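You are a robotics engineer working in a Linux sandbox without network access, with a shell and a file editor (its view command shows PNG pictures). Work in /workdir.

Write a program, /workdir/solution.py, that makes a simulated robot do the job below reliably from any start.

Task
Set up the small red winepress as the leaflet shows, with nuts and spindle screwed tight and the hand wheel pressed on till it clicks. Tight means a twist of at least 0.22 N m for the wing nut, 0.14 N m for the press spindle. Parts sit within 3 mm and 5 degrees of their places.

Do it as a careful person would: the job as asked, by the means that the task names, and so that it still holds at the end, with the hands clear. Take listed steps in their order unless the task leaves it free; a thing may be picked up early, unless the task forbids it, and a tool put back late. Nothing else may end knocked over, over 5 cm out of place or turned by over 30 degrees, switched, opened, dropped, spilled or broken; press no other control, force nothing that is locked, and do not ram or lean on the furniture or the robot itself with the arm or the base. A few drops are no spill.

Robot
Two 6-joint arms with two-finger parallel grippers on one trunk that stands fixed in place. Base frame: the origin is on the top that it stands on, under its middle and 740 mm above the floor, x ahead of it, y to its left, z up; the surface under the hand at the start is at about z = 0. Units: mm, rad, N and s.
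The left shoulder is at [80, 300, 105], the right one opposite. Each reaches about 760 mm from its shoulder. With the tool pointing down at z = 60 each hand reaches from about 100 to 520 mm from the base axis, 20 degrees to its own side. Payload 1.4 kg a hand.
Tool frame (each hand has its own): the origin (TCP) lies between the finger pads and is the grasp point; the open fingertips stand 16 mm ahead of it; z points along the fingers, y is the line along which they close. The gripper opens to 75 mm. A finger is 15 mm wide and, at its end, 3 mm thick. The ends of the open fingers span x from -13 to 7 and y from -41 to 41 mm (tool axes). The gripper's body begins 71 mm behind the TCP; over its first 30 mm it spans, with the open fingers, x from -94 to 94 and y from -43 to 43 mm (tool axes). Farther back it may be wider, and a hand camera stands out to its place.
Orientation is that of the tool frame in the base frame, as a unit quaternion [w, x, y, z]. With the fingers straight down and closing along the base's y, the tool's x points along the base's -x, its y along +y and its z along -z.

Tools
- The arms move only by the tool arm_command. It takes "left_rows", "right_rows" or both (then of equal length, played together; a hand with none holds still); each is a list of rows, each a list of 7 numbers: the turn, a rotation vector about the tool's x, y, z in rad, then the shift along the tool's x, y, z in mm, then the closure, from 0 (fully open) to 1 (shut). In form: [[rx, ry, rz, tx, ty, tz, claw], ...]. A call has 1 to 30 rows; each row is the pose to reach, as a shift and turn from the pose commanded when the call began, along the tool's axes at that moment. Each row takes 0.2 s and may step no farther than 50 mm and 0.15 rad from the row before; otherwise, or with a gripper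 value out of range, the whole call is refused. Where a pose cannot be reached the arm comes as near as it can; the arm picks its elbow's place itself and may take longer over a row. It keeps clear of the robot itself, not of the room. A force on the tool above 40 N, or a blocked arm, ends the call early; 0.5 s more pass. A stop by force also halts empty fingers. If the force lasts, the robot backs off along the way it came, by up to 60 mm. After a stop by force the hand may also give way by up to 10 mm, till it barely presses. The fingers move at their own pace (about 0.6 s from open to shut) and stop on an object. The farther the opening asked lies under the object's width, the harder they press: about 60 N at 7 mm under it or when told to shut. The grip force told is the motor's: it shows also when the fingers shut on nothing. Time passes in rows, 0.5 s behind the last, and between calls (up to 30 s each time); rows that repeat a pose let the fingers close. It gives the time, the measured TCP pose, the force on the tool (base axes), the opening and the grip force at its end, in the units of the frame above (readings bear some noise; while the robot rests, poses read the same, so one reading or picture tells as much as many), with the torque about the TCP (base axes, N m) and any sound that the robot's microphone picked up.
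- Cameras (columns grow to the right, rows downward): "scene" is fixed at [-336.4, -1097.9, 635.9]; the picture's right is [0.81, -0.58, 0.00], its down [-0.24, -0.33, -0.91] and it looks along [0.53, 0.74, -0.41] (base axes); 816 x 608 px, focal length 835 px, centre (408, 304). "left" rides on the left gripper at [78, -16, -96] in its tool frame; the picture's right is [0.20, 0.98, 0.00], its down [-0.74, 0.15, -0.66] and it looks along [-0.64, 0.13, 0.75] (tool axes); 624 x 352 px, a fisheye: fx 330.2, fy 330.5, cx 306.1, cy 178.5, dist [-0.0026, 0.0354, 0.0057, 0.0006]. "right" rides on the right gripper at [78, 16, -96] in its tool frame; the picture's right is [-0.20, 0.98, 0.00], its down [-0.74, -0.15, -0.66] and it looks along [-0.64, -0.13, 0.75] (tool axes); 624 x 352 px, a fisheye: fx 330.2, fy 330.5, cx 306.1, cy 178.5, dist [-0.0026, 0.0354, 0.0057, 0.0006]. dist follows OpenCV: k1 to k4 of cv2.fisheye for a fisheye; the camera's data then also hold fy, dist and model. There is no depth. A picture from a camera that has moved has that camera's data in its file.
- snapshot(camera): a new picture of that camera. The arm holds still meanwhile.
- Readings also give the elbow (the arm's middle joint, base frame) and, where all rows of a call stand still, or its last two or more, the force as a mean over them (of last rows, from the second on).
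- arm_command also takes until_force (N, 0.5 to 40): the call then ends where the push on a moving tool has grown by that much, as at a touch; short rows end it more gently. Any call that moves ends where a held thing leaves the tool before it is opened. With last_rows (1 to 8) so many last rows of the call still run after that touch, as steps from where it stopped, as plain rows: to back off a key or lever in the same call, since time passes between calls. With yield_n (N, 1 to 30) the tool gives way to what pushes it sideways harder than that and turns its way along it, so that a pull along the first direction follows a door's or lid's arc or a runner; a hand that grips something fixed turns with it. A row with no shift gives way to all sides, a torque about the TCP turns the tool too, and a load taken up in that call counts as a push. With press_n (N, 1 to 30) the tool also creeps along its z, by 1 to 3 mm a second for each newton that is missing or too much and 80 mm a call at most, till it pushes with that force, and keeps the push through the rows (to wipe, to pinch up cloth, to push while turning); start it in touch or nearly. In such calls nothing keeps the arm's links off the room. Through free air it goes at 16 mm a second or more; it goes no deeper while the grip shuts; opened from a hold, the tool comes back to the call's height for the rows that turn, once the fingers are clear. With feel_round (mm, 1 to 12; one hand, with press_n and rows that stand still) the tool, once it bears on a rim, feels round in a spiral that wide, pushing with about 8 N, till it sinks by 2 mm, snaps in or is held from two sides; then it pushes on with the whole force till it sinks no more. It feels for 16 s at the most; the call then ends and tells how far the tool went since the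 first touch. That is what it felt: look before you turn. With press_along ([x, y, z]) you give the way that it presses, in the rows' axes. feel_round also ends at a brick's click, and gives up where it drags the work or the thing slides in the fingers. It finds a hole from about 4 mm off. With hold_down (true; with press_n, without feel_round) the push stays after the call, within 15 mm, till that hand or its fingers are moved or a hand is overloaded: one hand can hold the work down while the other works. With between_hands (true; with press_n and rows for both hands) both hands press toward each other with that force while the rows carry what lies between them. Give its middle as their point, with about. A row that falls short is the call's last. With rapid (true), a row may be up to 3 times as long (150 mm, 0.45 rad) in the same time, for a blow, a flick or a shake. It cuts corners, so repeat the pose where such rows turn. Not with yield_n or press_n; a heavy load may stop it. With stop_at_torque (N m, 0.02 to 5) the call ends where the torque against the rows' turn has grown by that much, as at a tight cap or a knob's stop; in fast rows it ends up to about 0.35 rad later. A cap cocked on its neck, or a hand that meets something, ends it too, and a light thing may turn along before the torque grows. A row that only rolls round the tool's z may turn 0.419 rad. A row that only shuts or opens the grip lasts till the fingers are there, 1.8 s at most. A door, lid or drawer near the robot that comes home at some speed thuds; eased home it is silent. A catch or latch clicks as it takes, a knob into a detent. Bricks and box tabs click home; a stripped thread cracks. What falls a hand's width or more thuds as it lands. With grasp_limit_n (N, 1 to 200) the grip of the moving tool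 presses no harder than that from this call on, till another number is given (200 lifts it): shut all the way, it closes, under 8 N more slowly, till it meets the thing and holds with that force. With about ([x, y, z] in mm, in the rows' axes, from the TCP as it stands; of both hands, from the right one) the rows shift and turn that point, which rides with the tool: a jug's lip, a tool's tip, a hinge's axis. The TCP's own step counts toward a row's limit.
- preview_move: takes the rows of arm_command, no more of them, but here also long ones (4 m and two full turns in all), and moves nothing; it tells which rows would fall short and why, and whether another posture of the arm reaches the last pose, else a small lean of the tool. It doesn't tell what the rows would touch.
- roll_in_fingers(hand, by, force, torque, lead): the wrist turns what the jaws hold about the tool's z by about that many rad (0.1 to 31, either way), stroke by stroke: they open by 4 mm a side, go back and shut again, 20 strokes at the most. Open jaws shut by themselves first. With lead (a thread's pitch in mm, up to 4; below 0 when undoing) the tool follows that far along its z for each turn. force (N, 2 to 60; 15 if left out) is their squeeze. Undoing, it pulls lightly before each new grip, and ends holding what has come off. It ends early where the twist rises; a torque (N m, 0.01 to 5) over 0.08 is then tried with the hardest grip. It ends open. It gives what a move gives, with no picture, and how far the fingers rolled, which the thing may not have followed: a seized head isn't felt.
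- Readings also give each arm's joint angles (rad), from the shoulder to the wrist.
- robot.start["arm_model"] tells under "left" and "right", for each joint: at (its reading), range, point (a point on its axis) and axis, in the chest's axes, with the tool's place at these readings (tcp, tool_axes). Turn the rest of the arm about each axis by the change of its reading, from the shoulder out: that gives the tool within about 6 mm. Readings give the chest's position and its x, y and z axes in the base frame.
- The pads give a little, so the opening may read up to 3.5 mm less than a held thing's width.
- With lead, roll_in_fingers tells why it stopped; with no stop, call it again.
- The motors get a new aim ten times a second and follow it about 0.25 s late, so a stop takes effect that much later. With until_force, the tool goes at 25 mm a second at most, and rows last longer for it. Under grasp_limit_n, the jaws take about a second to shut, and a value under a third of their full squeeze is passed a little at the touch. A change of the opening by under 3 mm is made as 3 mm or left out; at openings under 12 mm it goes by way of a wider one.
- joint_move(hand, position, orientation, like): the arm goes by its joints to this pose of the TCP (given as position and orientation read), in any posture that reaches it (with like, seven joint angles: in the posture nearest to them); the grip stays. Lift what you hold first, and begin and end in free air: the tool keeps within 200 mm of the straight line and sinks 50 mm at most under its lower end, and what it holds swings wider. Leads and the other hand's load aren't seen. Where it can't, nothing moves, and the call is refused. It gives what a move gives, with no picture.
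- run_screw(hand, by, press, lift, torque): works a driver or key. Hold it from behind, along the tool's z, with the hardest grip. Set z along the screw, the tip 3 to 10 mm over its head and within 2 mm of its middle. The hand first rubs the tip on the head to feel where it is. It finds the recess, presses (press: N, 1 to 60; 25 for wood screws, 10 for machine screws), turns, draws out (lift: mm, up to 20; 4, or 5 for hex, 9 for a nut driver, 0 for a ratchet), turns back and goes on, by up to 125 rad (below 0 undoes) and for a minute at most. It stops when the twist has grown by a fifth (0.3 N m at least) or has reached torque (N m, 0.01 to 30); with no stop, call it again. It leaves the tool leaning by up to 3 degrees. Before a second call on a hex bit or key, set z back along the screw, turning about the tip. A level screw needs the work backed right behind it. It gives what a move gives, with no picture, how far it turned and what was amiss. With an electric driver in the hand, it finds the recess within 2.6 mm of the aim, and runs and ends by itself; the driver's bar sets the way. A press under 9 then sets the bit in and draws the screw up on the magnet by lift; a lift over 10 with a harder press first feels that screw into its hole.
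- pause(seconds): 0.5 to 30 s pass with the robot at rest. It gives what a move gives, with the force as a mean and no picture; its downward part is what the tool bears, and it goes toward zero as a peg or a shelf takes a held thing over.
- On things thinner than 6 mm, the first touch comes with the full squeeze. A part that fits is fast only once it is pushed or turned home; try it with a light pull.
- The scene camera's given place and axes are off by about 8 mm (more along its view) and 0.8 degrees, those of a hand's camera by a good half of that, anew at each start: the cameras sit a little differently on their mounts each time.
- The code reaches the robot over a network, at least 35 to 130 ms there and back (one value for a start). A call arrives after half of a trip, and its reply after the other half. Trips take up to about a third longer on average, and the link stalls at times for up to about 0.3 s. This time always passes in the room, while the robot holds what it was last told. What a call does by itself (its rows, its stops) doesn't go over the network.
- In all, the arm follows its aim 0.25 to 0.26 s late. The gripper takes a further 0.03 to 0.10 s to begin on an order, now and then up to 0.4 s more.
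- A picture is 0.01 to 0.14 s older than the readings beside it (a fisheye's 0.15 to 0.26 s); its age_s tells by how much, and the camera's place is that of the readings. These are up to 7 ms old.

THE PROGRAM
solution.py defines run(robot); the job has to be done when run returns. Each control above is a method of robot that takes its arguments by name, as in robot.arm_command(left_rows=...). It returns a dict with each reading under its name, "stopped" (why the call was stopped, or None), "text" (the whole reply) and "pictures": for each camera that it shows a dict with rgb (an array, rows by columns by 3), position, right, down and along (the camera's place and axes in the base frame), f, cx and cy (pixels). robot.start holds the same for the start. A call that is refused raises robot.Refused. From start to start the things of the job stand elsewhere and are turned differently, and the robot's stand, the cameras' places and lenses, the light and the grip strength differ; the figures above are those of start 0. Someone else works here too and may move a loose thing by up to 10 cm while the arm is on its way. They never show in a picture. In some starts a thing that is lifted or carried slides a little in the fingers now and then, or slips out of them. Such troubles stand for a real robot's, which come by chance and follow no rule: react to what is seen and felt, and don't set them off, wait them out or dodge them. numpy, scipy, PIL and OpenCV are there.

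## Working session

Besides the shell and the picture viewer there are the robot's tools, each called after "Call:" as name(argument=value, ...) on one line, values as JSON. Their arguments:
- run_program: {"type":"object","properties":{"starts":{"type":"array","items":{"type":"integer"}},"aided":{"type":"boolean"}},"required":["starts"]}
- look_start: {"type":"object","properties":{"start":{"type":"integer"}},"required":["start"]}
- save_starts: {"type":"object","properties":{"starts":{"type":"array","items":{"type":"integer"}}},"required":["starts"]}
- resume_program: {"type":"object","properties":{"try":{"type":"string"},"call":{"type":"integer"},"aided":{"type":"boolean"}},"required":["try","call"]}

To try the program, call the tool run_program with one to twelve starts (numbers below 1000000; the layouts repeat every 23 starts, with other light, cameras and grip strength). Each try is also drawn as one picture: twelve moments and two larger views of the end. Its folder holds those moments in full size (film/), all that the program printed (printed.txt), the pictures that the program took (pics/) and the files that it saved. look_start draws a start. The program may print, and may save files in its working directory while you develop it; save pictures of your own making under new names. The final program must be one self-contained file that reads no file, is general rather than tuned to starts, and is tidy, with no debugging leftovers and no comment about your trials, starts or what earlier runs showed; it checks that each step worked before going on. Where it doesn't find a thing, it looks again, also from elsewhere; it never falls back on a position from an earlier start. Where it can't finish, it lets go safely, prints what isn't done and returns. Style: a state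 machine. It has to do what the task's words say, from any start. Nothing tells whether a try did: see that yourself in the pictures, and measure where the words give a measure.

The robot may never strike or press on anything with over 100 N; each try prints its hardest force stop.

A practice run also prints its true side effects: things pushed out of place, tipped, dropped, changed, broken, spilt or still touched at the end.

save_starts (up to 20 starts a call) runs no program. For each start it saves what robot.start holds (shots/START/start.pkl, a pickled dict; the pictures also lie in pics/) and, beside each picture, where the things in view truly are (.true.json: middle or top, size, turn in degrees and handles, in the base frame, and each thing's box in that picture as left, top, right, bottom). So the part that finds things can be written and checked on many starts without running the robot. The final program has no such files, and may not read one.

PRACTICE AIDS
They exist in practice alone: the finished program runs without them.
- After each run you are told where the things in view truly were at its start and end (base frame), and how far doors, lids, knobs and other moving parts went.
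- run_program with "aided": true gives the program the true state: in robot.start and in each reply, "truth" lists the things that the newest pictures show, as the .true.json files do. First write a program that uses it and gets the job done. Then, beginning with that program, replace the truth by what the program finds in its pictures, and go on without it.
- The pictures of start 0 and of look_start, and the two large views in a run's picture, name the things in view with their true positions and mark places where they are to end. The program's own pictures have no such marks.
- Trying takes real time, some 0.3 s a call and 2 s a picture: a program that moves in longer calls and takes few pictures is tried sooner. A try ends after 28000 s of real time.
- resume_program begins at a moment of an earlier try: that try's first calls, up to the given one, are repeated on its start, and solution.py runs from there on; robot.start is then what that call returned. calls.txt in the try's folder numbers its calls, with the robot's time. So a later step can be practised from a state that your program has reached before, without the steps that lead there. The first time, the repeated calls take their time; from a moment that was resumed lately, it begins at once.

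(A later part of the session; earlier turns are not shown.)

```bash
cd /workdir && cat src/78_parts.py src/80_plans.py
```

```text
# ---------------------------------------------------------------------------
# How each part is held, where it goes and how it gets there
# ---------------------------------------------------------------------------

def spins(count):
    return turn(2, np.arange(count) * 2 * np.pi / count)


def key(z, xy=(0, 0), twist=0, down=0):
    """A pose relative to a seat (mm, degrees), with the force that the hand presses down with there (N)."""
    return np.array([*xy, z, 0, 0, twist * DEG, down], float)


def feel(rim, depth, twist=0, down=1.5):
    """Comes down on a rim without a push, and then presses on into it, turning to and fro."""
    return [key(rim - 1), key(rim - 2, twist=twist, down=down), key(rim - depth, twist=-twist, down=down)]


class Pinch(typing.NamedTuple):
    """The fingers close on a point of a part along `azimuth`, turned by `tilt` about the part's x axis.

    The point lies `depth` ahead of the TCP. For a pinch that only just holds, the fingertips `sink` on to the table.
    The part's `width` there may be off by `leeway`; the fingers come to it `margin` wider. A pinch that is second
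    best has a `cost`.
    """
    point: tuple
    azimuth: float
    width: float
    depth: float
    tilt: float = 0
    sink: float = 0
    leeway: float = 3
    margin: float = 15
    cost: float = 0


class Hold:
    """A pinch, with the tool pitched about the line along which the fingers close."""

    def __init__(self, pinch, pitch, fit_to_seat=False):
        self.pinch = (shift(*pinch.point) @ turn(0, pinch.tilt * DEG) @ turn(2, (pinch.azimuth - 90) * DEG)
                      @ turn(1, np.pi - pitch))
        self.pose, self.pitch, self.fit_to_seat = self.pinch @ shift(z=-pinch.depth), pitch, fit_to_seat
        self.width, self.sink, self.leeway = pinch.width, pinch.sink, pinch.leeway
        self.opening = min(FULL_OPENING, pinch.width + pinch.margin - pinch.sink)
        self.cost = norm(np.array(pinch.point[:2])) / 70 + pinch.cost

    def fits(self, opening):
        return self.width - 3 - self.leeway < opening < self.width + self.leeway


class Part:
    """One step of the leaflet.

    `seats` lie in the frame of `base`. The part looks the same after each of the `twins` and fits its
    seat after each of the `turns`. `entry` leads through free air to just above the seat or its rim.
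    `catch` finds the way past that rim, to below the height `caught`, with aims `stride` apart. `home`
    leads on to below the height `deep`, where the part is let go. The tool pitches by up to `pitch`
    degrees at the seat; the `spare` pinches serve only to move the part on the table. Once in, the part
    can shift by about `play` mm and lean by about `lean` rad; it has to be seen within `near` mm of its seat.
    """

    def __init__(self, base, seats, twins, pinches, weight, entry, home, catch=(), caught=2.2, deep=2.2, stride=0.0,
                 turns=None, spare=(), pitch=70, force=200, lift=16, play=0.4, lean=0.003, near=4.0):
        self.base, self.seats, self.weight, self.force, self.lift = base, seats, weight, force, lift
        self.play, self.near = np.array([play, play, 0.4, lean, lean, 0.03]), near
        self.caught, self.deep, self.stride = caught, deep, stride
        self.twins, self.turns = twins, twins if turns is None else turns
        self.entry, self.catch, self.home = (np.reshape(keys, (-1, 7)) for keys in (entry, catch, home))
        self.course = np.r_[self.entry, self.catch[-1:], self.home[-1:]]
        self.course[:, 2] = self.course[:, 2].clip(0)
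        self.holds = [Hold(pinch, angle * DEG, pinch in pinches and abs(angle) <= pitch)
                      for pinch in (*pinches, *spare) for angle in span(130, 5)]


class Thread:
    """How a screwed part is turned: the pinches to take it by, and the twist at which it is surely tight."""

    def __init__(self, lead, twins, pinches, opening, force, snug, tight):
        self.lead, self.twins, self.pinches, self.opening, self.force = lead, twins, pinches, opening, force
        self.snug, self.tight = snug, tight


class Berth:
    """A seat, with the turn in which a part goes into it."""

    def __init__(self, base, seat, turned):
        self.base, self.seat, self.turned = base, seat, turned

    frame = property(lambda self: self.base.pose @ self.seat)

    def pose(self, keys):
        return self.frame @ motion(keys[..., :6]) @ self.turned

    def place(self, thing):
        """A thing's pose as a key."""
        return np.r_[six_vector(inv(self.frame) @ thing.pose @ inv(self.turned)), 0]

    def offset(self, thing):
        """How far a thing is beside its seat and above it (mm), and how far it leans (rad)."""
        T = inv(self.frame) @ thing.pose
        return norm(T[:2, 3]), T[2, 3], angle_between(T[:3, 2], UP)

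    def on_axis(self, thing):
        """The pose of a thing that stands straight over its seat, at the height and turn that it has."""
        T = inv(self.frame) @ thing.pose
        return self.frame @ shift(z=T[2, 3]) @ turn(2, heading(T[:, 0]))


ROUND = spins(24)
STUD_RIM = STUD_TOP - SHOULDER_Z
PLUNGER_SEAT = PLATE_TOP + PARCEL_HEIGHT + 1
SPINDLE_SEAT = PLUNGER_SEAT + PLUNGER_HEIGHT - SHOULDER_Z
SPINDLE_RIM = YOKE_HEIGHT - SPINDLE_SEAT
PARTS = {
    "beaker": Part("press", [shift(*BEAKER_SPOT, SPOT_TOP)], ROUND, [Pinch((0, 0, 28), 0, 53, 10)], weight=0.9, force=20,
                   entry=[key(12, (-11, -11)), key(2, (-11, -11)), key(2)], home=[key(0)], near=1.9),
    "ring": Part("press", [shift(z=TRAY_FLOOR)], spins(8), [Pinch((47.3, 0, 15), azimuth, 18.6, 10) for azimuth in (0, 180)],
                 weight=3.7, entry=[key(16), key(7)], home=[*feel(4, 3, 2), key(-1, down=1.5)], stride=0.8),
    "parcel": Part("press", [shift(z=PLATE_TOP)], ROUND, [Pinch((0, 0, 23), 0, 58, 10)], weight=0.7, force=4,
                   entry=[key(26), key(4)], home=[key(0)], near=1.9),
    "stave": Part("ring", spins(8) @ shift(x=SLOT_RADIUS), spins(2),
                  [Pinch((0, 0, 78), 0, 12, 8), Pinch((0, 0, 78), 90, 26, 11), Pinch((0, 0, 78), 90, 26, 14.5, cost=2)],
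                  weight=0.17, lift=28, entry=[key(33), key(25.5)], catch=feel(RING_HEIGHT, 6, down=2), caught=17, stride=1.6,
                  home=[key(3, down=1.5)], deep=15, lean=0.015),
    "hoop": Part("ring", [shift(z=STAVE_LENGTH - HOOP_SKIRT)], spins(8),
                 [Pinch((50.4, 0, 14.5), azimuth, 15, 11) for azimuth in (0, 180)], weight=2.2, entry=[key(24), key(16.5)],
                 catch=feel(HOOP_SKIRT, 4, 2, 1), caught=11.5, stride=0.8, home=[key(6)], deep=9.5, play=1.2, near=2.7),
    "plunger": Part("press", [shift(z=PLUNGER_SEAT)], ROUND, [Pinch((0, 0, 57), 0, 27.8, 10)], weight=1.0,
                    entry=[key(63), key(30), key(5)], home=[key(0.5)], deep=3, near=1.9),
    "yoke": Part("press", [shift(z=SHOULDER_Z) @ turn(2, np.pi / 2)], spins(2),
                 [Pinch((x, 0, 9), 90, 27.8, 11, cost=6 * (abs(x) > 50)) for x in (0, -35, 35, -70, 70)], weight=3.9,
                 entry=[key(34), key(29.5)], catch=feel(STUD_RIM, 6, 1), caught=22.5, stride=0.8, home=[key(0, down=2)], deep=10),
    "nut": Part("press", shift(y=np.array([-POST_Y, POST_Y]), z=SHOULDER_Z + YOKE_HEIGHT), spins(2),
                [Pinch((0, 0, 15), 0, 37.6, 12, margin=24), Pinch((0, 0, 15), 0, 37.6, 17.5, sink=4, cost=4)],
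                spare=[Pinch((0, 0, 10.9), azimuth, 18, 12, tilt=90, leeway=7, margin=20) for azimuth in (90, -90)],
                weight=0.2, turns=ROUND, pitch=115, entry=[key(21), key(15)], catch=feel(STUD_RIM - YOKE_HEIGHT, 4, 4),
                caught=10.4, stride=0.8, home=[key(7, twist=-15, down=1.5)], deep=10.4),
    "spindle": Part("yoke", [shift(z=SPINDLE_SEAT)], spins(2), [Pinch((0, 0, 56.5), 0, 29, 10)], turns=ROUND, pitch=115,
                    spare=[Pinch((0, 0, 8), 0, 13.5, 13), Pinch((0, 0, 28), 0, 13.5, 12)], weight=1.3,
                    entry=[key(SPINDLE_RIM + 9), key(SPINDLE_RIM + 3.5)], catch=feel(SPINDLE_RIM, 5, 4),
                    caught=SPINDLE_RIM - 1.4, stride=0.8, home=[key(SPINDLE_RIM - 6, twist=-15, down=1.5)],
                    deep=SPINDLE_RIM - 0.3),
    "wheel": Part("spindle", [shift(z=HEX_TOP)], ROUND, [Pinch((0, 0, 8), 0, 58, 12)], weight=0.7, entry=[key(22), key(16.5)],
                  catch=feel(PEG_TOP - HEX_TOP - 1, 5, 4), caught=11, stride=0.8, home=[key(2, down=3)], deep=11),
}
THREADS = {
    "nut": Thread(1.25, spins(2), [Pinch((0, 0, 16), 0, 37.6, 11), Pinch((-13, 0, 17), 90, 3.4, 12)],
                  opening=56, force=200, snug=0.22, tight=0.36),
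    "spindle": Thread(2.5, spins(72), [Pinch((0, 0, 56.5), 90, 28, 10)], opening=46, force=38, snug=0.18, tight=0.32),
}
# ---------------------------------------------------------------------------
# Choosing arms, holds and postures
# ---------------------------------------------------------------------------

FINGER_EDGE = np.array([6.5, 0.0, 16.0])
FINGERTIP = np.array([0.0, 0.0, 14.0])
THUMB_OPENING = 31.0
CLICK_FORCES = np.arange(10.0, 51, 5)


def descent(*heights):
    return shift(z=np.array(heights, float))


class Plan:
    """Which arm takes which thing by which hold, and where to: a seat, or a spot on the table."""

    def __init__(self, cost, hand, thing, twin, hold):
        self.cost, self.hand, self.thing, self.twin, self.hold = cost, hand, thing, twin, hold
        self.spot = None


class Planner:
    def __init__(self, scene, hands):
        self.scene, self.hands = scene, hands
        self.random = np.random.default_rng(0)

    def strain(self, hand, poses, opening, thing=None, lenient=False):
        """How awkward each row of tool poses is; infinite where one is out of reach or the hand is in the table.

        Given the thing that is handled, the room round the whole arm counts too.
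        """
        q = hand.arm.tool.joints_for(poses)
        slack = joint_room(q).min(-1) + 0.03 * lenient
        reached = (slack > 0.03) & (hand.dip(poses, opening).max(-1) < 2 * lenient)
        cost = np.where(reached, 0.1 / slack.clip(0.03), np.inf)
        for tried in hand.tried:
            cost += 2 * np.exp(-(norm(q - tried).min(-1) / 0.3) ** 2)
        if thing and reached.any():
            room = hand.room(q[reached].reshape(-1, 6), opening, [thing], True) + 2 * lenient
            room = room.reshape(reached.sum(), -1).min(1)
            cost[reached] += np.where(room > 0.5, 6 / (room.clip(0) + 1), np.inf)
        return cost

    def holds(self, hand, thing, to_seat):
        """The holds in which the hand touches the part with its pads alone."""
        holds = [hold for hold in PARTS[thing.kind].holds if hold.fit_to_seat or not to_seat]
        for hold in holds:
            balls = hand_balls(hand.arm.side, hold.opening)
            if (thing.shape.distance(apply(hold.pose, balls[:, :3])) - balls[:, 3]).min() > 2:
                yield hold

    def seatings(self, hand, thing, grasp, width, seat, lenient=False):
        """The strain of putting a part into a seat, for each of the turns in which it fits."""
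        part = PARTS[thing.kind]
        poses = Berth(self.scene.one(part.base), seat, part.turns[:, None]).pose(part.course) @ grasp
        return self.strain(hand, poses, width + 8, thing, lenient)

    def berth_for_load(self, hand, seat):
        """The best way into the seat for what the hand holds; None if there is none."""
        thing = hand.arm.held
        part = PARTS[thing.kind]
        costs = self.seatings(hand, thing, inv(thing.local.value), hand.hold.width, seat, lenient=True)
        if np.isfinite(costs.min()):
            return Berth(self.scene.one(part.base), seat, part.turns[costs.argmin()])

    def pickings(self, hand, thing, poses, hold, roughly=False):
        """The strain of taking a part that lies at some poses, for each of its twins; `roughly` skips the room round it."""
        part = PARTS[thing.kind]
        grasps = poses[..., None, :, :] @ part.twins @ hold.pose
        pitch = np.arccos(-grasps[..., 2, 2].clip(-1, 1))
        usable = (np.abs(grasps[..., 2, 1]) < 0.4) & (pitch < (26 if hold.sink else 71) * DEG)
        cost = np.full(usable.shape, np.inf)
        if usable.any():
            course = descent(0, part.lift) @ grasps[usable][:, None]
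            cost[usable] = self.strain(hand, course, hold.opening, None if roughly else thing)
        return cost + 0.75 * pitch ** 2 + hold.cost

    def endings(self, thing, seat):
        """The arms and holds with which a part can be put into the seat, with their strain."""
        endings = [(hand, hold, self.seatings(hand, thing, hold.pose, hold.width, seat).min() + 0.75 * hold.pitch ** 2)
                   for hand in self.hands for hold in self.holds(hand, thing, True)]
        return [ending for ending in endings if np.isfinite(ending[2])]

    def hardest(self, thing, seats):
        """The index of the seat that is hardest to get at; it is filled while there is most room."""
        def ease(seat):
            return sum(np.exp(-strain - 2 * hold.pitch ** 2) for _, hold, strain in self.endings(thing, seat)
                       if hold.width == PARTS[thing.kind].holds[0].width)
        return int(np.argmin([ease(seat) for seat in seats])) if len(seats) > 2 else 0

    def best_pick(self, thing, pose, endings):
        plans = [Plan(np.inf, None, thing, None, None)]
        for hand, hold, strain in endings:
            costs = self.pickings(hand, thing, pose, hold)
            plans.append(Plan(strain + costs.min(), hand, thing, PARTS[thing.kind].twins[costs.argmin()], hold))
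        return min(plans, key=lambda plan: plan.cost)

    def clearance(self, thing, poses, enough):
        """The free space round a thing in each of some poses on the table."""
        skin = apply(poses, thing.shape.skin[::5])
        room = np.minimum(self.scene.distance(skin, enough, [thing]), stand_distance(skin))
        return np.minimum(room, self.scene.bench.inset(skin) + 15).min(-1)

    def free_spots(self, thing):
        """For each way to lay a thing down: free poses on the table and how cramped they are."""
        for rest, _ in STEADY_RESTS[thing.kind]:
            middle = apply(rest, thing.shape.middle) * [1, 1, 0]
            x, y, yaw = self.random.uniform((130, -600, -np.pi), (560, 700, np.pi), (5000, 3)).T
            poses = shift(x, y) @ turn(2, yaw) @ shift(*-middle) @ rest
            bare = self.scene.bench.bare(apply(poses, thing.shape.skin[::5])).min(-1)
            room = self.clearance(thing, poses, 50)
            free = room > 20
            yield poses[free], (50 - room[free]) / 20 + 2 * (bare[free] < 8)

    def spot_for_load(self, hand):
        """Where the hand can lay down what it holds."""
        thing = hand.arm.held
        for spots, cramped in self.free_spots(thing):
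            spots = (spots[:, None] @ PARTS[thing.kind].twins[:2]).reshape(-1, 4, 4)
            falls = hand.fall(spots)
            poses = hand.tool_pose(descent(0, 20) @ (shift(z=falls) @ spots)[:, None])
            costs = np.repeat(cramped, 2) + self.strain(hand, poses, hand.hold.opening, lenient=True) + 10 * np.abs(poses[:, 0, 2, 1])
            costs += norm((poses[:, 0] - hand.arm.pose)[:, :2, 3]) / 300 + falls / 2
            best = np.argsort(costs)[:80]
            costs = costs[best] + self.strain(hand, poses[best], hand.hold.opening, thing, lenient=True)
            if np.isfinite(costs.min(initial=np.inf)):
                return spots[best[costs.argmin()]]
        raise Trouble(f"there is no place to lay the {thing.kind} down")

    def first_legs(self, thing):
        """Some easy and some less easy ways to take a thing, wherever it is to go."""
        plans = [Plan(cost, hand, thing, twin, hold) for hand in self.hands for hold in self.holds(hand, thing, False)
                 for cost, twin in zip(self.pickings(hand, thing, thing.pose, hold), PARTS[thing.kind].twins)
                 if np.isfinite(cost)]
        plans.sort(key=lambda plan: plan.cost)
        return [plans[k] for k in np.unique(np.geomspace(1, len(plans), 20).astype(int) - 1)] if plans else []

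    def detour(self, thing, endings):
        """The best way to lay a thing down elsewhere, from where it can go to its seat, and the cost of both legs."""
        legs, best, least = self.first_legs(thing), None, np.inf
        for spots, cramped in self.free_spots(thing) if legs and endings else ():
            useful = sorted(endings, key=lambda ending: ending[2] + self.pickings(
                ending[0], thing, spots[:60], ending[1], roughly=True).min(initial=np.inf))[:14]
            courses = np.array([descent(0, 20) @ spots[:, None] @ leg.twin @ leg.hold.pose for leg in legs])
            there = np.array([leg.cost + self.strain(leg.hand, course, leg.hold.opening) for leg, course in zip(legs, courses)])
            there += 0.75 * np.arccos(-courses[:, :, 0, 2, 2].clip(-1, 1)) ** 2
            hopeful = np.argsort(there.min(0) + cramped)[:1200]
            onward = np.min([strain + self.pickings(hand, thing, spots[hopeful], hold, True).min(1)
                             for hand, hold, strain in useful], 0)
            for k in hopeful[np.argsort((there.min(0) + cramped)[hopeful] + onward)[:30]]:
                onward = cramped[k] + self.best_pick(thing, spots[k], useful).cost
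                for leg, course, cost in zip(legs, courses[:, k], there[:, k] + onward):
                    if cost < least:
                        cost += self.strain(leg.hand, course[None], leg.hold.opening, thing)[0]
                        if cost < least:
                            best, least, leg.spot = leg, cost, spots[k] @ leg.twin
            if best:
                break
        return best, least

    def plan(self, things, seat):
        """The next carry that takes one of the things to the seat or nearer to it; None if there is none."""
        endings = self.endings(things[0], seat)
        plan = min((self.best_pick(thing, thing.pose, endings) for thing in things), key=lambda plan: plan.cost)
        if plan.cost > 7:
            for thing in things:
                detour, cost = self.detour(thing, endings)
                if cost + 2 < plan.cost:
                    return detour
        return plan if np.isfinite(plan.cost) else None

    def hook(self, hand, thing, way):
        """The shut fingertips' poses just behind the nearest wall of a thing that is to go along `way`."""
        azimuth, pitch, roll = lattice(span(20, 20), np.arange(5, 66, 10), span(105, 15)).T * DEG
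        turned = turn(2, heading(-way) + azimuth) @ turn(1, np.pi - pitch) @ turn(2, roll) @ shift(z=-16)
        balls = hand_balls(hand.arm.side, 0)[:2 * len(FINGER_BALLS)]
        fingers = apply(turned, balls[:, :3])
        lifts = shift(z=2.5 - (fingers[..., 2] - balls[:, 3]).min(1))
        places = shift(*(thing.middle * [1, 1, 0] - span(thing.shape.radius + 30, 4)[:, None] * way).T)
        poses = places @ (lifts @ turned)[:, None]
        gaps = (thing.shape.distance(apply(inv(thing.pose) @ poses, balls[:, :3])) - balls[:, 3]).min(-1)
        behind = np.logical_or.accumulate(gaps < -1, 1) & (gaps > 4)
        return poses[np.arange(len(poses)), behind.argmax(1)][behind.any(1)], pitch[behind.any(1)]

    def drag(self, thing):
        """The hand, the hooking pose and the shift that draw a thing to where it is easier to take."""
        best, least = None, np.inf
        for hand, angle in itertools.product(self.hands, span(180, 20)[1:] * DEG):
            way = apply(turn(2, angle), unit((hand.arm.base - thing.middle) * [1, 1, 0]))
            shifts = np.arange(0, 131, 10)[:, None] * way
            room = self.clearance(thing, shift(*shifts.T) @ thing.pose, 30)
            reach = norm((thing.middle + shifts - hand.arm.base)[:, :2])
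            free = np.minimum.accumulate(room) > min(2, room[0] - 1)
            gain = np.where(free, room / 12 - np.abs(reach - 400) / 40, -np.inf)
            if gain[3:].max() > gain[0]:
                pull = shifts[3 + gain[3:].argmax()]
                poses, pitch = self.hook(hand, thing, way)
                course = np.array([shift(z=25), np.eye(4), shift(*pull / 2), shift(*pull)]) @ poses[:, None]
                costs = self.strain(hand, course, 0, thing) + 3 * pitch ** 2 - gain[3:].max()
                if costs.min(initial=np.inf) < least:
                    best, least = (hand, poses[costs.argmin()], pull), costs.min()
        return best

    def window(self, thing):
        """The hand, its grips and the range of bearings that give the longest strokes, over a quarter turn, on a screw."""
        thread, axis = THREADS[thing.kind], shift(*thing.pose[:3, 3])
        best, most = None, -np.inf
        for hand, pitch in itertools.product(self.hands, np.arange(20, 66, 5) * DEG):
            bearings = heading(thing.middle - hand.arm.base) + span(175, 5) * DEG
            grips = np.array([turn(2, (90 - pinch.azimuth) * DEG) @ Hold(pinch, pitch).pose for pinch in thread.pinches])
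            poses = axis @ turn(2, bearings)[:, None] @ grips
            gearing = np.abs(np.gradient(hand.arm.tool.joints_for(poses), bearings, axis=0)).max((1, 2))
            awkward = np.maximum(self.strain(hand, poses, thread.opening, thing), 1.15 * gearing)
            for limit in (2.5, 6):
                for run in np.split(np.arange(len(awkward)), np.flatnonzero(np.diff(awkward < limit)) + 1):
                    score = min(len(run), 27) - 4 * pitch - 2 * limit
                    if awkward[run[0]] < limit and len(run) > 19 and score > most:
                        best, most = (hand, grips, bearings[run[0]], bearings[run[-1]]), score
        if not best:
            raise Trouble(f"no hand can turn the {thing.kind}")
        return best

    def thumb(self, wheel):
        """The hand and the pose, relative to the wheel's web, in which two fingertips can press hardest."""
        azimuth, pitch = lattice(span(180, 10)[1:], np.arange(15, 61, 5)).T * DEG
        turned = turn(2, azimuth) @ turn(1, np.pi - pitch) @ shift(*-FINGER_EDGE)
        web, options = apply(wheel.pose, WEB_TOP * UP), []
        for hand in self.hands:
            poses = shift(*web) @ descent(14, -4) @ turned[:, None]
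            q = hand.arm.tool.joints_for(shift(*web) @ turned)
            bend = give(hand.arm.tool.frames(q), FINGER_EDGE)
            force = (CLICK_FORCES * (joint_room(q[:, None] + CLICK_FORCES[:, None] * bend[:, None]) > 0.01)).max(1)
            costs = self.strain(hand, poses, THUMB_OPENING, wheel) - force / 4 + 100 * norm(bend)
            options.append((costs.min(), hand, turned[costs.argmin()]))
        cost, hand, pose = min(options, key=lambda option: option[0])
        if not np.isfinite(cost):
            raise Trouble("no hand can press on the wheel")
        return hand, pose
```

```bash
cd /workdir && cat src/60_arm.py src/75_paths.py
```

```text
# ---------------------------------------------------------------------------
# Driving a soft arm with friction
# ---------------------------------------------------------------------------

FULL_OPENING = 75.0
STIFFNESS = np.array([80.0, 80.0, 80.0, 10.0, 10.0, 10.0]) * 1000
SLACK = np.array([0.12, 0.12, 0.15, 0.2, 0.2, 0.2]) * DEG
READING_NOISE = np.full(6, 0.03 * DEG)
MOUNTS = {1: motion([78, -16, -96, -0.599, -0.488, 1.304]), -1: motion([78, 16, -96, -0.516, -0.633, 1.690])}
SWINGS = lattice([1], *[(-1, 1)] * 5) * [1.0, 1.5, 1.5, 1.5, 1.5, 1.2] * DEG
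USUAL_LEAD = np.r_[0.22, 0.3, 0.3, 0.4, 0.4, 0.3, 0, 0.1, 0.07, 0.1, 0.1, 0.1, np.zeros(12)] * DEG
LEAD_SPREAD = np.repeat([0.12, 0.04, 0.15, 0.06], 6) * DEG
ORIGIN = np.zeros(3)


class Trouble(Exception):
    """Something didn't go as it should; the state machine decides what follows."""


def paced(path, speeds):
    """Rows along a joint path, at about the given mm a row for each leg, eased at both ends."""
    poses = forward(path, 0)
    steps = six_vector(inv(poses[:-1]) @ poses[1:])
    lengths = np.max([norm(steps[:, :3]), 330 * norm(steps[:, 3:]), 240 * np.abs(np.diff(path, axis=0)).max(1)], 0)
    times = np.r_[0, np.cumsum(lengths / speeds + 1e-6)]
    rows = int(times[-1]) + 4
    rates = np.minimum(1, np.minimum(np.arange(1, rows + 1) / 2, np.arange(rows, 0, -1) ** 1.5 / 8))
    at = times[-1] * np.cumsum(rates) / rates.sum()
    return np.stack([np.interp(at, times, joint) for joint in path.T], 1)


def within_limits(q, margin):
    """The nearest posture that the joints allow. Where the elbow can't stretch enough, its neighbours make up for it."""
    lack = np.maximum(0, JOINT_LOW[2] + margin - q[..., 2:3])
    return np.clip(q + lack * [0, -0.49, 1, -0.51, 0, 0], JOINT_LOW + margin, JOINT_HIGH - margin)


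def give(frames, point):
    """How far each joint's aim has to lie beyond the joint for a point of the tool to press down with 1 N."""
    return -jacobian(frames, apply(frames[-1], point))[..., 2] / STIFFNESS


class Friction:
    """Learns how far each joint's aim has to lead the joint: friction, sag and the load's weight."""

    def __init__(self):
        self.belief = Belief()
        self.model = self.belief.add(USUAL_LEAD, LEAD_SPREAD)
        self.weight, self.load_at = self.belief.add(np.zeros(1), [0.0]), ORIGIN

    def terms(self, q, direction):
        load = gravity_torque(q)
        factors = np.stack([direction, direction * np.abs(load), np.ones_like(q), load], -2)
        lift = -give(links(q, 0), self.load_at)
        return np.concatenate([factors[..., k, None, :] * np.eye(6) for k in range(4)] + [lift[..., None]], -1)

    def lead(self, q, direction):
        return self.terms(q, direction + 0 * q) @ np.r_[self.model.value, self.weight.value]

    def learn(self, q, direction, lead, spread):
        weight = np.diag(np.ones(6) / spread ** 2)
        surprise = np.clip(lead - self.lead(q, direction), -5 * spread, 5 * spread)
        self.belief.loosen(self.model, np.repeat([0.01, 0, 0.04, 0], 6) * DEG)
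        self.belief.update([[(self.terms(q, direction), weight, weight @ surprise)]])

    def forget(self):
        self.belief.reset(self.model, USUAL_LEAD, LEAD_SPREAD)

    def expect_load(self, weight, point=ORIGIN):
        self.belief.reset(self.weight, np.array([weight]), [0.2 * weight])
        self.load_at = point


class Arm:
    def __init__(self, robot, belief, hand):
        self.robot, self.belief, self.hand = robot, belief, hand
        self.side = 1 if hand == "left" else -1
        base = Frame(belief, None, belief.add(np.eye(4), [8, 8, 8, 0.03, 0.03, 0.03]))
        flex, flex_spread = np.array([[0, 0.7, 0.95, 7, 13, 13], [0.1, 0.4, 0.4, 2, 3, 4]]) / 1000
        errors = belief.add(np.r_[np.zeros(6), flex], np.r_[np.full(6, 0.035), flex_spread])
        self.tool = Tool(base, self.side, errors, belief.add(np.zeros(6), SLACK), self.joints(robot.start))
        self.eye = Frame(belief, self.tool, belief.add(MOUNTS[self.side], [3, 3, 5, 0.006, 0.006, 0.006]))
        self.friction, self.wood = Friction(), np.zeros(3)
        self.reply, self.held, self.claw, self.clicked = robot.start, None, 0.0, False
        self.forget_aim()

    q = property(lambda self: self.tool.q)
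    pose = property(lambda self: self.tool.pose)
    opening = property(lambda self: self.reply[self.hand + "_opening"])
    twist = property(lambda self: self.reply[self.hand + "_ft_torque"][2])
    base = property(lambda self: np.array([60.0, 300.0 * self.side, 0.0]))

    def joints(self, reply):
        q = np.array(reply[self.hand + "_joint angles"], float)[[0, 1, 3, 4, 5, 6]]
        return (q - [0, 0, 0, 0, np.pi / 2, 0]) * [-self.side, 1, 1, 1, -self.side, -self.side]

    def read(self, reply):
        q = self.joints(reply)
        self.belief.fade(self.tool.slack, np.exp(-norm(q - self.q) / 1.5), SLACK)
        self.belief.loosen(self.tool.slack, READING_NOISE)
        self.reply, self.tool.q = reply, q
        self.clicked |= any(sound in str(reply.get("heard")) for sound in ("click", "snap"))

    def forget_aim(self):
        """Rows count from the commanded pose; after a stop that is only known roughly."""
        self.aim, self.aim_known, self.direction = self.q, False, np.zeros(6)

    def fix_aim(self):
        """In free air, a joint move makes the commanded pose known again."""
        if self.aim_known:
            return
        aim = within_limits(self.aim, 0.02)
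        pose = forward(aim, self.side)
        x, y, z, w = Rotation.from_matrix(pose[:3, :3]).as_quat().tolist()
        try:
            self.read(self.robot.joint_move(hand=self.hand, position=pose[:3, 3].tolist(), orientation=[w, x, y, z]))
            self.aim, self.aim_known = aim, True
        except self.robot.Refused:
            pass

    def send(self, aims, **options):
        """Plays joint aims as rows, split where a step or a call would be too long."""
        aims = np.r_[[self.aim], within_limits(aims, 0.005)]
        poses = forward(aims, self.side)
        steps = six_vector(inv(poses[:-1]) @ poses[1:])
        parts = np.maximum(norm(steps[:, :3]) / 46, norm(steps[:, 3:]) / 0.14).astype(int) + 1
        aims = np.concatenate([np.linspace(a, b, n + 1)[1:] for a, b, n in zip(aims, aims[1:], parts)])
        for chunk in np.array_split(aims, -(-len(aims) // 30)):
            steps = six_vector(inv(forward(self.aim, self.side)) @ forward(chunk, self.side))
            rows = np.c_[steps[:, 3:], steps[:, :3], np.full(len(steps), self.claw)].tolist()
            try:
                reply = self.robot.arm_command(**{self.hand + "_rows": rows}, **options)
            except self.robot.Refused as refusal:
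                raise Trouble(f"a move of the {self.hand} arm was refused: {refusal}")
            self.read(reply)
            self.aim = chunk[-1]
            if reply["stopped"] or any("out of reach" in key for key in reply):
                self.forget_aim()
                raise Trouble(f"the {self.hand} arm stopped short: {reply['stopped'] or 'out of reach'}")

    def lead_for(self, rows):
        """The aims that take the joints along the rows against their friction."""
        directions, last = [], self.q
        for q in rows:
            self.direction = np.clip(self.direction + (q - last) / (0.08 * DEG), -1, 1)
            directions.append(self.direction)
            last = q
        return rows + self.friction.lead(rows, np.array(directions))

    def bear(self, rows, point, forces, swings=0.0):
        """Follows rows while a point of the tool presses down with the given forces.

        Meanwhile all joints swing to and fro, which keeps them from sticking and rocks the tool about that point.
        """
        frames = self.tool.frames(rows[-1])
        swing = SWINGS[norm(SWINGS @ jacobian(frames, apply(frames[-1], point))[:, :3]).argmin()]
        beats = swings * (-1) ** (np.arange(len(rows)) // 2)
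        self.direction = np.zeros(6)
        bends = forces[:, None] * give(self.tool.frames(rows), point)
        self.send(rows + self.friction.lead(rows, self.direction) + bends + np.outer(beats, swing))

    def arrive(self, q, leeway, spread):
        """Learns from the lag at the end of a move in free air, unless the tool is more than `leeway` off."""
        if norm((self.tool.pose_at(within_limits(q, 0.01)) - self.pose)[:3, 3]) > leeway + 9 * (not self.aim_known):
            self.friction.forget()
            raise Trouble(f"the {self.hand} arm is held back")
        self.friction.learn(self.q, self.direction, self.aim - self.q, spread)

    def settle(self, q, point, swing):
        """In free air, a swing that dies down leaves the joints nearer to their aims than a plain move does."""
        self.bear(np.tile(q, (18, 1)), point, np.zeros(18), np.r_[np.linspace(swing, 0.2, 17), 0])
        self.arrive(q, 10, 0.17 * DEG)

    def follow(self, path, speed=32, free=True):
        """Runs along a joint path, through free air or in touch with something."""
        rows = paced(np.r_[[self.q], path], speed)
        self.send(self.lead_for(np.r_[rows, rows[-1:]]))
        if free:
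            self.arrive(rows[-1], 17, np.where(np.abs(self.direction) > 0.99, 0.25, 0.7) * DEG)

    def straight(self, pose, start=None):
        """The joint path on which the tool goes straight to a pose."""
        return self.tool.joints_for(between(self.pose if start is None else start, pose, np.linspace(0, 1, 13)[1:]))

    def relax(self):
        """Takes the strain off the joints, so that the tool stays where it is and pushes nothing."""
        self.direction = np.zeros(6)
        self.send(np.linspace(self.aim, self.q + self.friction.lead(self.q, self.direction), 3)[1:])

    def grip(self, opening, force=200):
        self.claw = float(np.clip(1 - opening / FULL_OPENING, 0, 1))
        self.send(np.tile(self.aim, (2, 1)), grasp_limit_n=force)

    def still_picture(self):
        """A picture that keeps its camera's place when the arm moves on."""
        return self.snapshot(types.SimpleNamespace(pose=self.eye.pose, local=self.eye.local))

    def snapshot(self, eye=None):
        data = self.robot.snapshot(camera=self.hand)["pictures"][self.hand]
        return Picture(data, eye or self.eye, self.opening, self.wood)
# ---------------------------------------------------------------------------
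# Paths that keep clear of the table, the things and the robot itself
# ---------------------------------------------------------------------------

WIDE = 28.0
HIGH = np.array([0, -0.35, 1.25, 1.3, 0, 0])
SMALL_SHIFTS = shift(*(9 * unit(lattice((-1, 0, 1), (-1, 0, 1), (0, 1))[np.arange(18) != 8] * 1.0)).T)
SMALL_TURNS = np.concatenate([shift(z=3) @ turn(axis, [-0.08, 0.08]) for axis in range(3)])


def hand_balls(side, opening):
    finger = FINGER_BALLS + [0, opening / 2, 0, 0]
    return np.r_[finger, finger * [1, -1, 1, 1], HAND_BALLS, [CAMERA_BALL * [1, side, 1, 1]]]


def joint_line(a, b):
    return np.linspace(a, b, int(np.abs((b - a) * [2, 2, 2, 1, 1, 0.6]).max() / 0.08) + 2)[1:]


class Pilot:
    """Moves one arm through the scene."""

    def __init__(self, scene, arm):
        self.scene, self.arm = scene, arm
        self.other = next(other for other in scene.arms if other is not arm)
        self.random = np.random.default_rng(0)

    def room(self, q, opening, but=(), grasping=False):
        """The least free space round the arm, and what it carries, in each posture.

        A thing that is being searched for may stand anywhere, so the height over the table counts less then.
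        """
        arm, scene = self.arm, self.scene
        hand = hand_balls(arm.side, opening)
        if arm.held and not grasping:
            hand = np.r_[hand, np.c_[apply(arm.held.local.value, arm.held.shape.skin), np.zeros(150)]]
        groups = [(6, hand), (3, LINK_BALLS[3]), (2, LINK_BALLS[2]), (1, LINK_BALLS[1])]
        as_read = links(q, arm.side)
        points, own = (np.concatenate([apply(frames[link], balls[:, :3]) for link, balls in groups], 1)
                       for frames in (arm.tool.frames(q), as_read))
        radii = np.concatenate([balls[:, 3] for _, balls in groups])
        above = points[..., 2] - radii
        if grasping:
            above[:, radii < 1] *= 6
        above = np.minimum(above - scene.bench.height(points), above / (5 if scene.searching else 1))
        coarse = np.flatnonzero((radii[:-3] > 5) | (np.arange(len(radii) - 3) % 5 == 0))
        rooms = [above, scene.distance(points, 80, (*but, arm.held)) - radii, stand_distance(own[:, :-3]) - radii[:-3],
                 UPPER_ARM.distance(apply(inv(as_read[1]), own[:, coarse[:-5]])) - radii[coarse[:-5]]]
        if not grasping:
            rooms.append(self.room_from_other(points[:, coarse]) - radii[coarse])
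        return np.concatenate(rooms, 1).min(1).clip(None, WIDE)

    def dip(self, poses, opening):
        """How far the hand reaches below the table's top in some tool poses."""
        balls = hand_balls(self.arm.side, opening)
        return (balls[:, 3] - poses[..., 2, :3] @ balls[:, :3].T - poses[..., 2, 3:]).max(-1)

    def room_from_other(self, points):
        frames = self.other.tool.frames(self.other.q)
        groups = [*LINK_BALLS.items(), (6, np.array([(0, 0, -20, 60), (-44, 0, -90, 75), (70, 0, -100, 40)]))]
        centres = np.concatenate([apply(frames[link], balls[:, :3]) for link, balls in groups])
        return (norm(points[..., None, :] - centres) - np.concatenate([balls[:, 3] for _, balls in groups])).min(-1)

    def way_out(self, q):
        """Small steps that lead from a posture up and away into wide free space."""
        tool, opening = self.arm.tool, self.arm.opening
        path, room = [q], self.room(q[None], opening)[0]
        while room < WIDE and len(path) < 25:
            pose = tool.pose_at(path[-1])
            moves = np.r_[SMALL_SHIFTS, about(pose[:3, 3], SMALL_TURNS)]
            options = within_limits(tool.joints_for(moves @ pose), 0.03)
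            rooms = self.room(options, opening)
            rises = tool.pose_at(options)[:, 2, 3] - pose[2, 3]
            best = np.argmax(rooms + 0.25 * rises - 3 * norm(options - path[-1]))
            path.append(options[best])
            room = rooms[best]

    def bridge(self, start, goal):
        """The shortest free path over random raised postures; legs are checked as they are needed."""
        opening = self.arm.opening
        needed = min(WIDE - 6, self.room(np.array([start, goal]), opening).min() - 2)
        for scatter in (0.1, 0.25, 0.4):
            nodes = start + self.random.uniform(-0.1, 1.1, (80, 1)) * (goal - start)
            nodes[:, 1:4] += self.random.uniform(0, 1.1, (80, 1)) * (HIGH - nodes)[:, 1:4]
            nodes = within_limits(nodes + self.random.normal(0, scatter, nodes.shape), 0.05)
            nodes = np.r_[[start, goal], nodes[self.room(nodes, opening) >= WIDE]]
            lengths = norm((nodes[:, None] - nodes) * [2, 2, 2, 1, 1, 0.6]) + 0.2
            free = set()
            for _ in range(80):
                _, before = dijkstra(lengths, indices=1, return_predecessors=True)
                stops = [0]
                while before[stops[-1]] >= 0:
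                    stops.append(before[stops[-1]])
                legs = list(zip(stops, stops[1:]))
                for i, j in [leg for leg in legs if leg not in free]:
                    if self.room(joint_line(nodes[i], nodes[j]), opening).min() < needed:
                        lengths[i, j] = lengths[j, i] = 0
                        break
                    free.add((i, j))
                else:
                    if legs:
                        return np.concatenate([joint_line(nodes[i], nodes[j]) for i, j in legs])
                    break
        raise Trouble(f"the {self.arm.hand} arm finds no free path")

    def run(self, path, free=True):
        self.arm.follow(path, np.clip(1.3 * self.room(path, self.arm.opening), 8, 36), free)

    def withdraw(self):
        path = self.way_out(self.arm.q)
        if len(path) > 1:
            self.run(path[1:], False)

    def travel(self, goal):
        """Goes to a posture, by the shortest way if that is no tighter than its ends."""
        arm = self.arm
        goal = within_limits(goal, 0.02)
        if self.room(arm.q[None], arm.opening)[0] < 4:
            self.withdraw()
        path = joint_line(arm.q, goal)
        rooms = self.room(np.r_[[arm.q], path], arm.opening)
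        if rooms.min() < min(rooms[0], rooms[-1]) - 1 or (rooms < WIDE - 6).sum() > 5:
            out, back = self.way_out(arm.q), self.way_out(goal)[::-1]
            path = np.r_[out[1:], self.bridge(out[-1], back[0]), back[1:]]
        self.run(path)

    def viewpoint(self, point, distance, pitch, unlike=()):
        """A free posture whose camera sees a point from about `pitch` above, unlike the given directions."""
        arm = self.arm
        azimuth, down, roll, extra = lattice(span(180, 20)[1:], pitch + span(15, 15), span(180, 20)[1:], (0, 60, 140)).T
        sights = shift(*point) @ turn(2, azimuth * DEG) @ turn(1, (90 + down) * DEG) @ shift(z=-distance - extra)
        q = arm.tool.joints_for(sights @ turn(2, roll * DEG) @ turn(0, -0.27) @ inv(arm.eye.local.value))
        cost = 0.3 * norm(q - arm.q) + np.abs(down - pitch) / 30 + extra / 50
        for direction in unlike:
            cost += 3 * np.abs(sights[:, :3, 2] @ direction) ** 2
        order = [k for k in np.argsort(cost) if joint_room(q[k]) > 0.08]
        for chosen in np.array_split(np.array(order[:300], int), 10) if len(order) >= 10 else ():
            lines = np.linspace(sights[chosen, :3, 3], point + 45 * -sights[chosen, :3, 2], 14, axis=1)
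            clear = np.minimum(self.scene.distance(lines, 10, [self.other.held]), self.room_from_other(lines) + 35)
            good = chosen[(clear.min(1) > 3) & (self.room(q[chosen], arm.opening) > WIDE - 6)]
            if len(good):
                return q[good[0]]

    def park(self):
        if np.abs(self.arm.q - mirrored(PARK, self.arm.side)).max() > 0.1:
            self.travel(mirrored(PARK, self.arm.side))
```

```bash
cd /workdir && cat dev/l2.py dev/labload.py dev/job.py
```

```text
exec(open('/workdir/dev/labload.py').read())
SECTOR={'stave':2,'yoke':2,'nut':2,'hoop':8,'ring':8}
def tumbles(kind,shape):
    out=[]
    top=90 if kind in('stave','yoke','ring','parcel') else 180
    for tilt in np.arange(0,top+1,18)*DEG:
        sector=2*np.pi/SECTOR.get(kind,99)
        n=max(1,int(round(sector*np.sin(tilt)/(20*DEG))))
        for az in np.arange(n)*sector/n:
            R=turn(0,tilt)@turn(2,az); m=apply(R,shape.middle)
            out.append(shift(-m[0],-m[1],-apply(R,shape.ends.reshape(-1,3))[:,2].min())@R)
    return out
def cands(self, kind, shape, rest, period, allowed, count):
        far = turn(0, np.pi) @ shift(z=-3000) @ rest
        points, tangents, _ = outline(shape, far, 2 / 3000)
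        chosen = np.linspace(0, len(points) - 1, min(len(points), 70)).astype(int)
        points, tangents = apply(rest, points[chosen]), tangents[chosen] @ rest[:3, :3].T
        levels = np.array([6, 11, 16, 22, 26, 33, 39, 48, 60, 66, 80, 96, 167, 192])
        levels = levels[np.abs(points[:, 2:] - levels).argmin(1)]
        rows, columns = self.grid.shape[:2]
        skin = apply(rest, shape.skin[::8])
        paint = np.exp(-tint_misfit(kind, self.paint, 2) / 2) * 20 * len(points) / len(skin)
        paint = np.pad(np.int16(paint), self.MARGIN)
        best, best_yaw = np.zeros((rows, columns), np.int16), np.zeros((rows, columns), np.float32)
        for yaw in np.linspace(0, period, int(period * norm(points[:, :2]).mean() / 2.5) + 2)[:-1]:
            score = np.zeros((rows, columns), np.int16)
            cells = np.rint(apply(turn(2, yaw), points)[:, :2] / CELL).astype(int) + self.MARGIN
            for (i, j), k, z in zip(cells, normal_index(apply(turn(2, yaw), tangents)), levels):
                score += self.edges(z)[k][i:i + rows, j:j + columns]
            for i, j in np.rint(apply(turn(2, yaw), skin)[:, :2] / CELL).astype(int) + self.MARGIN:
                score += paint[i:i + rows, j:j + columns]
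            best_yaw[score > best] = yaw
            np.maximum(best, score, out=best)
        poses, best = [], best * allowed
        for _ in range(count):
            i, j = np.unravel_index(best.argmax(), best.shape)
            poses.append((best[i,j]/len(points),shift(*self.grid[i, j] - [1, 1, 0]) @ turn(2, best_yaw[i, j]) @ rest))
            best[max(0, i - 6):i + 7, max(0, j - 6):j + 7] = 0
        return poses
def align(sc,pics):
    """as if the scene had been fitted while the arm stood there"""
    n=len(sc.belief.unknowns); saved=sc.belief.save()
    for p in pics:
        fr=Frame(sc.belief,None,sc.belief.add(p.eye.pose,[1.5,1.5,1.5,.006,.006,.006])); old=p.eye; p.eye=fr
        sc.fit(lambda reach: sc.sightings([p],sc.parts(),reach),COARSE_TO_FINE)
        p.eye=types.SimpleNamespace(pose=fr.pose,local=old.local)
    sc.belief.drop_after(n)
def blank(sc,p):
    m=np.ones(p.rgb.shape[:2],np.float32)
    for sg in sc.sightings([p],[t for t in sc.things if t.known],1):
        if sg.edges.count:
            along=sg.edges.across[:,::-1]*[2.5,-2.5]
            cv2.polylines(m,np.int32(np.stack([sg.edges.uv-along,sg.edges.uv+along],1)*8),False,0,4,shift=3)
    return m
class Free(Guess):
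    def __init__(s,kind,shape,pose,pictures,screens,free=True):
        s.screens,s.free=screens,free; Guess.__init__(s,kind,shape,pose,pictures)
    def outlines(self, pictures, reach):
        found = (Edges(picture, self.shape, self.seen_in(picture), [picture.gripper]+self.screens(picture,self), reach) for picture in pictures)
        return [edges for edges in found if edges.count > 8]
    def slide(self, found, blur):
        if not self.free: return Guess.slide(self,found,blur)
        frame = shift(*self.middle)
        ways = adjoint(inv(self.pose) @ frame)
        H, g = map(sum, zip(*(edges.pull(self.seen_in(edges.picture), blur) for edges in found)))
        step = np.linalg.solve(ways.T @ H @ ways + np.diag([0.05]*3+[30]*3), ways.T @ g)
        self.pose = frame @ motion(step) @ inv(frame) @ self.pose
def search(sc,thing,pics,place,N=30):
    kind,shape=thing.kind,thing.shape
    known=[t for t in sc.things if t.known]
    tri={p:[(apply(inv(p.eye.pose),t.middle),t.shape.radius,apply(inv(p.eye.pose)@t.pose,t.shape.triangles)) for t in known] for p in pics}
    def screens(p,g):
        m=apply(g.into[p],g.middle)
        return [T for c,r,T in tri[p] if angle_between(m,c)<np.arcsin(min(1,r/norm(c)))+shape.radius/norm(m)]
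    top=TopView(pics,place[:2]+[[-200],[200]])
    masks=[blank(sc,p) for p in pics]
    if BLANK:
        top.masks=[a*b for a,b in zip(top.masks,masks)]
        for p,m in zip(pics,masks): p.gx*=m[...,None]; p.gy*=m[...,None]
    grid=top.grid
    base=(sc.bench.inset(grid)>-70)&(stand_distance(grid+4*UP)>3)
    L=[]
    for rest,period,free in [(r,p,False) for r,p in RESTS[kind]]+[(shift(z=z)@r,2*np.pi,True) for r in tumbles(kind,shape) for z in (2,22)]:
        mid=apply(rest,shape.middle); allowed=base&(sc.distance(grid+mid[2]*UP,5)>0)
        for s,pose in cands(top,kind,shape,rest,period,allowed,4): L.append((s,pose,free))
    def plausible(pose,free):
        d=sc.distance(apply(pose,shape.skin),20)
        return np.percentile(d,10)>-8
    L=[l for l in L if plausible(*l[1:])]
    L.sort(key=lambda l:-l[0])
    L=[l for l in L if not l[2]][:6]+[l for l in L if l[2]][:N]
    G=[]
    for k,(s,pose,free) in enumerate(L):
        g=Free(kind,shape,pose,pics,screens,free); g.rank,g.score=k,s; G.append(g)
        pts=apply(g.pose,shape.skin); g.low=apply(g.pose,shape.ends.reshape(-1,3))[:,2].min(); g.gap=sc.distance(pts,30).min()
    return G
BLANK=int(os.environ.get('BLANK',1))
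if __name__=='__main__':
  ims=[]
  for f in [f for pat in sys.argv[1:] for f in cases(pat)]:
    job,thing,at,pics,truths=case(f); sc=job.scene; t0=time.time()
    if os.environ.get('KIND',thing.kind)!=thing.kind: continue
    if not pics: print(name(f),'no pictures'); continue
    align(sc,pics); G=search(sc,thing,pics,at*[1,1,0]); G.sort(key=lambda g:-g.merit)
    print(name(f),thing.kind,[(t['centre'],t['tilt']) for t in true_of(f,thing,truths,job)],f'{time.time()-t0:.0f}s',flush=True)
    shown=[]
    for g in G:
        if any(norm(g.middle-h.middle)<25 and g.free==h.free for h in shown): continue
        shown.append(g); print(f'    {"free" if g.free else "flat"} #{g.rank} {g.score:.0f} merit {g.merit:.2f} sup {g.support:.2f} at',g.middle.round(),f'tilt {angle_between(g.pose[:3,2],UP)/DEG:.0f} low {g.low:.0f} gap {g.gap:.0f}')
        if len(shown)>2: break
    if G:
        g=G[0]; p=max(pics,key=lambda p:Edges(p,g.shape,g.seen_in(p),[p.gripper],1).count); u,v=p.project(apply(g.into[p],g.middle))
        ims.append(draw(p,[(g.shape,g.seen_in(p))],1.6,box=(int(u)-100,int(v)-85,200,170),lab=f'{name(f)} {g.merit:.2f}'))
  grid(ims,6,os.environ.get('OUT','/workdir/v/a.png'))
exec(open('/workdir/dev/load.py').read())
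import os,re
def mkpic(t):
    rgb,pose,local,opening,wood,focal,centre,lens=t
    return Picture(dict(rgb=rgb,f=focal[0],fy=focal[1],cx=centre[0],cy=centre[1],dist=lens[:-1][::-1]),types.SimpleNamespace(pose=pose,local=types.SimpleNamespace(value=local)),opening,wood)
def cases(pat='024_*'):
    return sorted(glob.glob(f'/workdir/runs/{pat}/ck/*.pkl'))
def case(f):
    job,k,at,pics,truths=restore(f); thing=job.scene.things[k]
    return job,thing,at,[mkpic(p) for p in pics],truths
def name(f): return f.split('start')[1].replace('/ck/','_')[:-4]
def true_of(f,thing,truths,job):
    """the true entries of this kind that no known thing accounts for"""
    sc=job.scene; out=[]
    for tr in truths[::-1]:
        for t in tr:
            if thing.kind==t['name'].split()[-1] and not any(o.known and o.kind==thing.kind and norm(o.middle-t['centre'])<22 for o in sc.things) and not any(norm(np.array(t['centre'])-u['centre'])<3 for u in out): out.append(t)
    return out
# dev tail: logs, checkpoints, resume
import glob, traceback, json
CFG = json.load(open(os.environ.get('CFG', '/workdir/dev/cfg.json'))); json.dump(CFG, open('cfg.json', 'w'))
def _wrap(cls, name, after):
    f = getattr(cls, name)
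    def g(s, *a, **k):
        r = f(s, *a, **k); after(s, r, *a, **k); return r
    setattr(cls, name, g)
def _rel(b, t): return fmt(inv(b.frame) @ t.pose @ inv(b.turned))
def _F(arm): return np.array(arm.reply[arm.hand + '_force'])
_wrap(Hand, 'line_up', lambda s, r, b, p: log('  lined', _rel(b, s.arm.held), 'want', fmt(p[:6]), 'F', _F(s.arm)))
_wrap(Hand, 'guide', lambda s, r, b, a, k: log('  guided', _rel(b, s.arm.held), 'want', fmt(k[-1][:6]), 'F', _F(s.arm), 'open', s.arm.opening))
_wrap(Hand, 'try_seat', lambda s, r, b, st, aim, al: log('  try_seat', r, aim[:2]))
_wrap(Hand, 'take', lambda s, r, t, tw, h: log('  took', r, s.arm.hand, 'open', s.arm.opening, 'w', h.width, 'pitch', round(h.pitch / DEG), 'grip', s.arm.reply[s.arm.hand + '_grip_force']))
_wrap(Hand, 'let_go', lambda s, r, p: log('  let go'))
def _turned(s, r, angles, **k):
    log(f'   turn rows {len(angles)} got {(s.held_at-s.bearing)/DEG:.0f} twist {s.arm.twist:.2f} open {s.arm.opening:.1f} z {s.thing.pose[2,3]:.1f}', 'F', _F(s.arm), 'drift', (s.arm.pose - s.screwed(s.held_at - s.bearing) @ s.held[0])[:3, 3])
_wrap(Screwing, 'turn_through', _turned)
_wrap(Screwing, 'take_hold', lambda s, r: log(f'  stroke {s.strokes} grip {s.grip} at {(s.held_at-s.low)/DEG:.0f} open {s.arm.opening:.1f} twist {s.arm.twist:.2f}', truth(s.thing.kind, s.thing.middle)))
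_read = Arm.read
KEYS = set()
def _read2(s, r):
    _read(s, r)
    new = set(r) - KEYS; KEYS.update(r)
    odd = [k for k in r if not k.startswith(('left_', 'right_', 'chest', 'left joints', 'right joints')) and k not in ('t', 'text', 'stopped', 'pictures', 'truth', 'stops so far')]
    if odd: log('   reply', {k: r[k] for k in odd})
Arm.read = _read2
def _now(job): return max(a.reply['t'] for a in job.scene.arms)
import builtins
def print(*a, **k):
    if 'file' in k: return builtins.print(*a, **k)
    builtins.print(f'[{REC.n}]', *[str(x)[:900] for x in a]); log('PRINT', *a)
def dev_run(job, state):
    t0 = time.time()
    while state is not State.DONE:
        if state is State.CHOOSE or state is State.CLICK or (state is State.GRIP_THREAD and job.screwing is None):
            os.makedirs('ck', exist_ok=True); save((job, state, REC.n, REC.last), f'ck/{REC.n:04d}.pkl')
            if job.kind in CFG.get('stop_after', []) and not job.todo[job.kind]: state = State.FINISH
        if state not in (State.GRIP_THREAD, State.RUN_DOWN):
            log(state.name, job.kind, f't {_now(job):.0f} real {time.time()-t0:.0f} cpu {time.process_time():.0f}')
        was = state
        state = job.step(state)
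        if was is State.CHOOSE and state is State.FETCH:
            p = job.plan; log(f' plan {job.kind} {p.hand.arm.hand} cost {p.cost:.1f} w {p.hold.width} pitch {p.hold.pitch/DEG:.0f} spot {p.spot is not None} seat', fmt(job.seat))
        if was is State.CHECK and job.thing and job.berth:
            log('  sits', _rel(job.berth, job.thing), truth(job.kind, job.thing.middle))
        if job.setbacks > CFG.get('patience', 99) and state is not State.DONE and was is not State.FINISH: state = State.FINISH
    print('left', [k for k, v in job.todo.items() if v])
    print(f'calls {REC.n} t {_now(job):.0f} real {time.time()-t0:.0f} cpu {time.process_time():.0f}')
def _mark(r): return (r.get('t'), str(r.get('left_joint angles')), str(r.get('right_joint angles')))
_put = Recorder.put
def _put2(s, name, k, r):
    _put(s, name, k, r)
    if isinstance(r, dict): s.last = _mark(r)
Recorder.put = _put2
def run(robot):
    robot = Recorder(robot)
    try:
        if robot.start.get('t', 1) > 0.5:
            job, state, robot.n, _ = restore('/workdir/runs/' + CFG['resume'][str(START)], robot)
            for a in job.scene.arms: a.robot = robot
        else: job, state = Job(robot), State.SURVEY
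        dev_run(job, state)
    except Exception:
        print('CRASH', traceback.format_exc()[-500:])
# drops on purpose, to practise the recovery
DROPS = [tuple(d) for d in CFG.get('drops', {}).get(str(START), [])]; COUNT = {}
_insert = Hand.insert
def _insert2(s, berth):
    arm = s.arm; kind = arm.held.kind; COUNT[kind] = COUNT.get(kind, 0) + 1
    d = [d for d in DROPS if d[0] == kind and d[1] == COUNT[kind]]
    if not d: return _insert(s, berth)
    robot = arm.robot
    class Dropper:
        Refused = robot.Refused
        def __getattr__(_, n): return getattr(robot, n)
        def arm_command(_, **k):
            rows = k[arm.hand + '_rows']
            if len(rows) < 14: return robot.arm_command(**k)
            rows = rows[:min(d[0][2], len(rows) - 6) + 2]
            for r in rows[-3:]: r[6] = 0.0
            arm.robot = robot; arm.read(robot.arm_command(**{arm.hand + '_rows': rows})); arm.forget_aim(); arm.grip(0)
            raise Trouble('dropped on purpose')
    arm.robot = Dropper()
    try: _insert(s, berth)
    finally: arm.robot = robot
Hand.insert = _insert2
_locate = Scene.locate
def _locate2(s, thing, top, rests, least):
    _locate(s, thing, top, rests, least)
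    if len(rests) > 1 or thing.missed_at: log(' locate', thing.kind, thing.found, thing.middle, 'z axis', thing.pose[:3, 2], truth(thing.kind, thing.middle))
Scene.locate = _locate2
```

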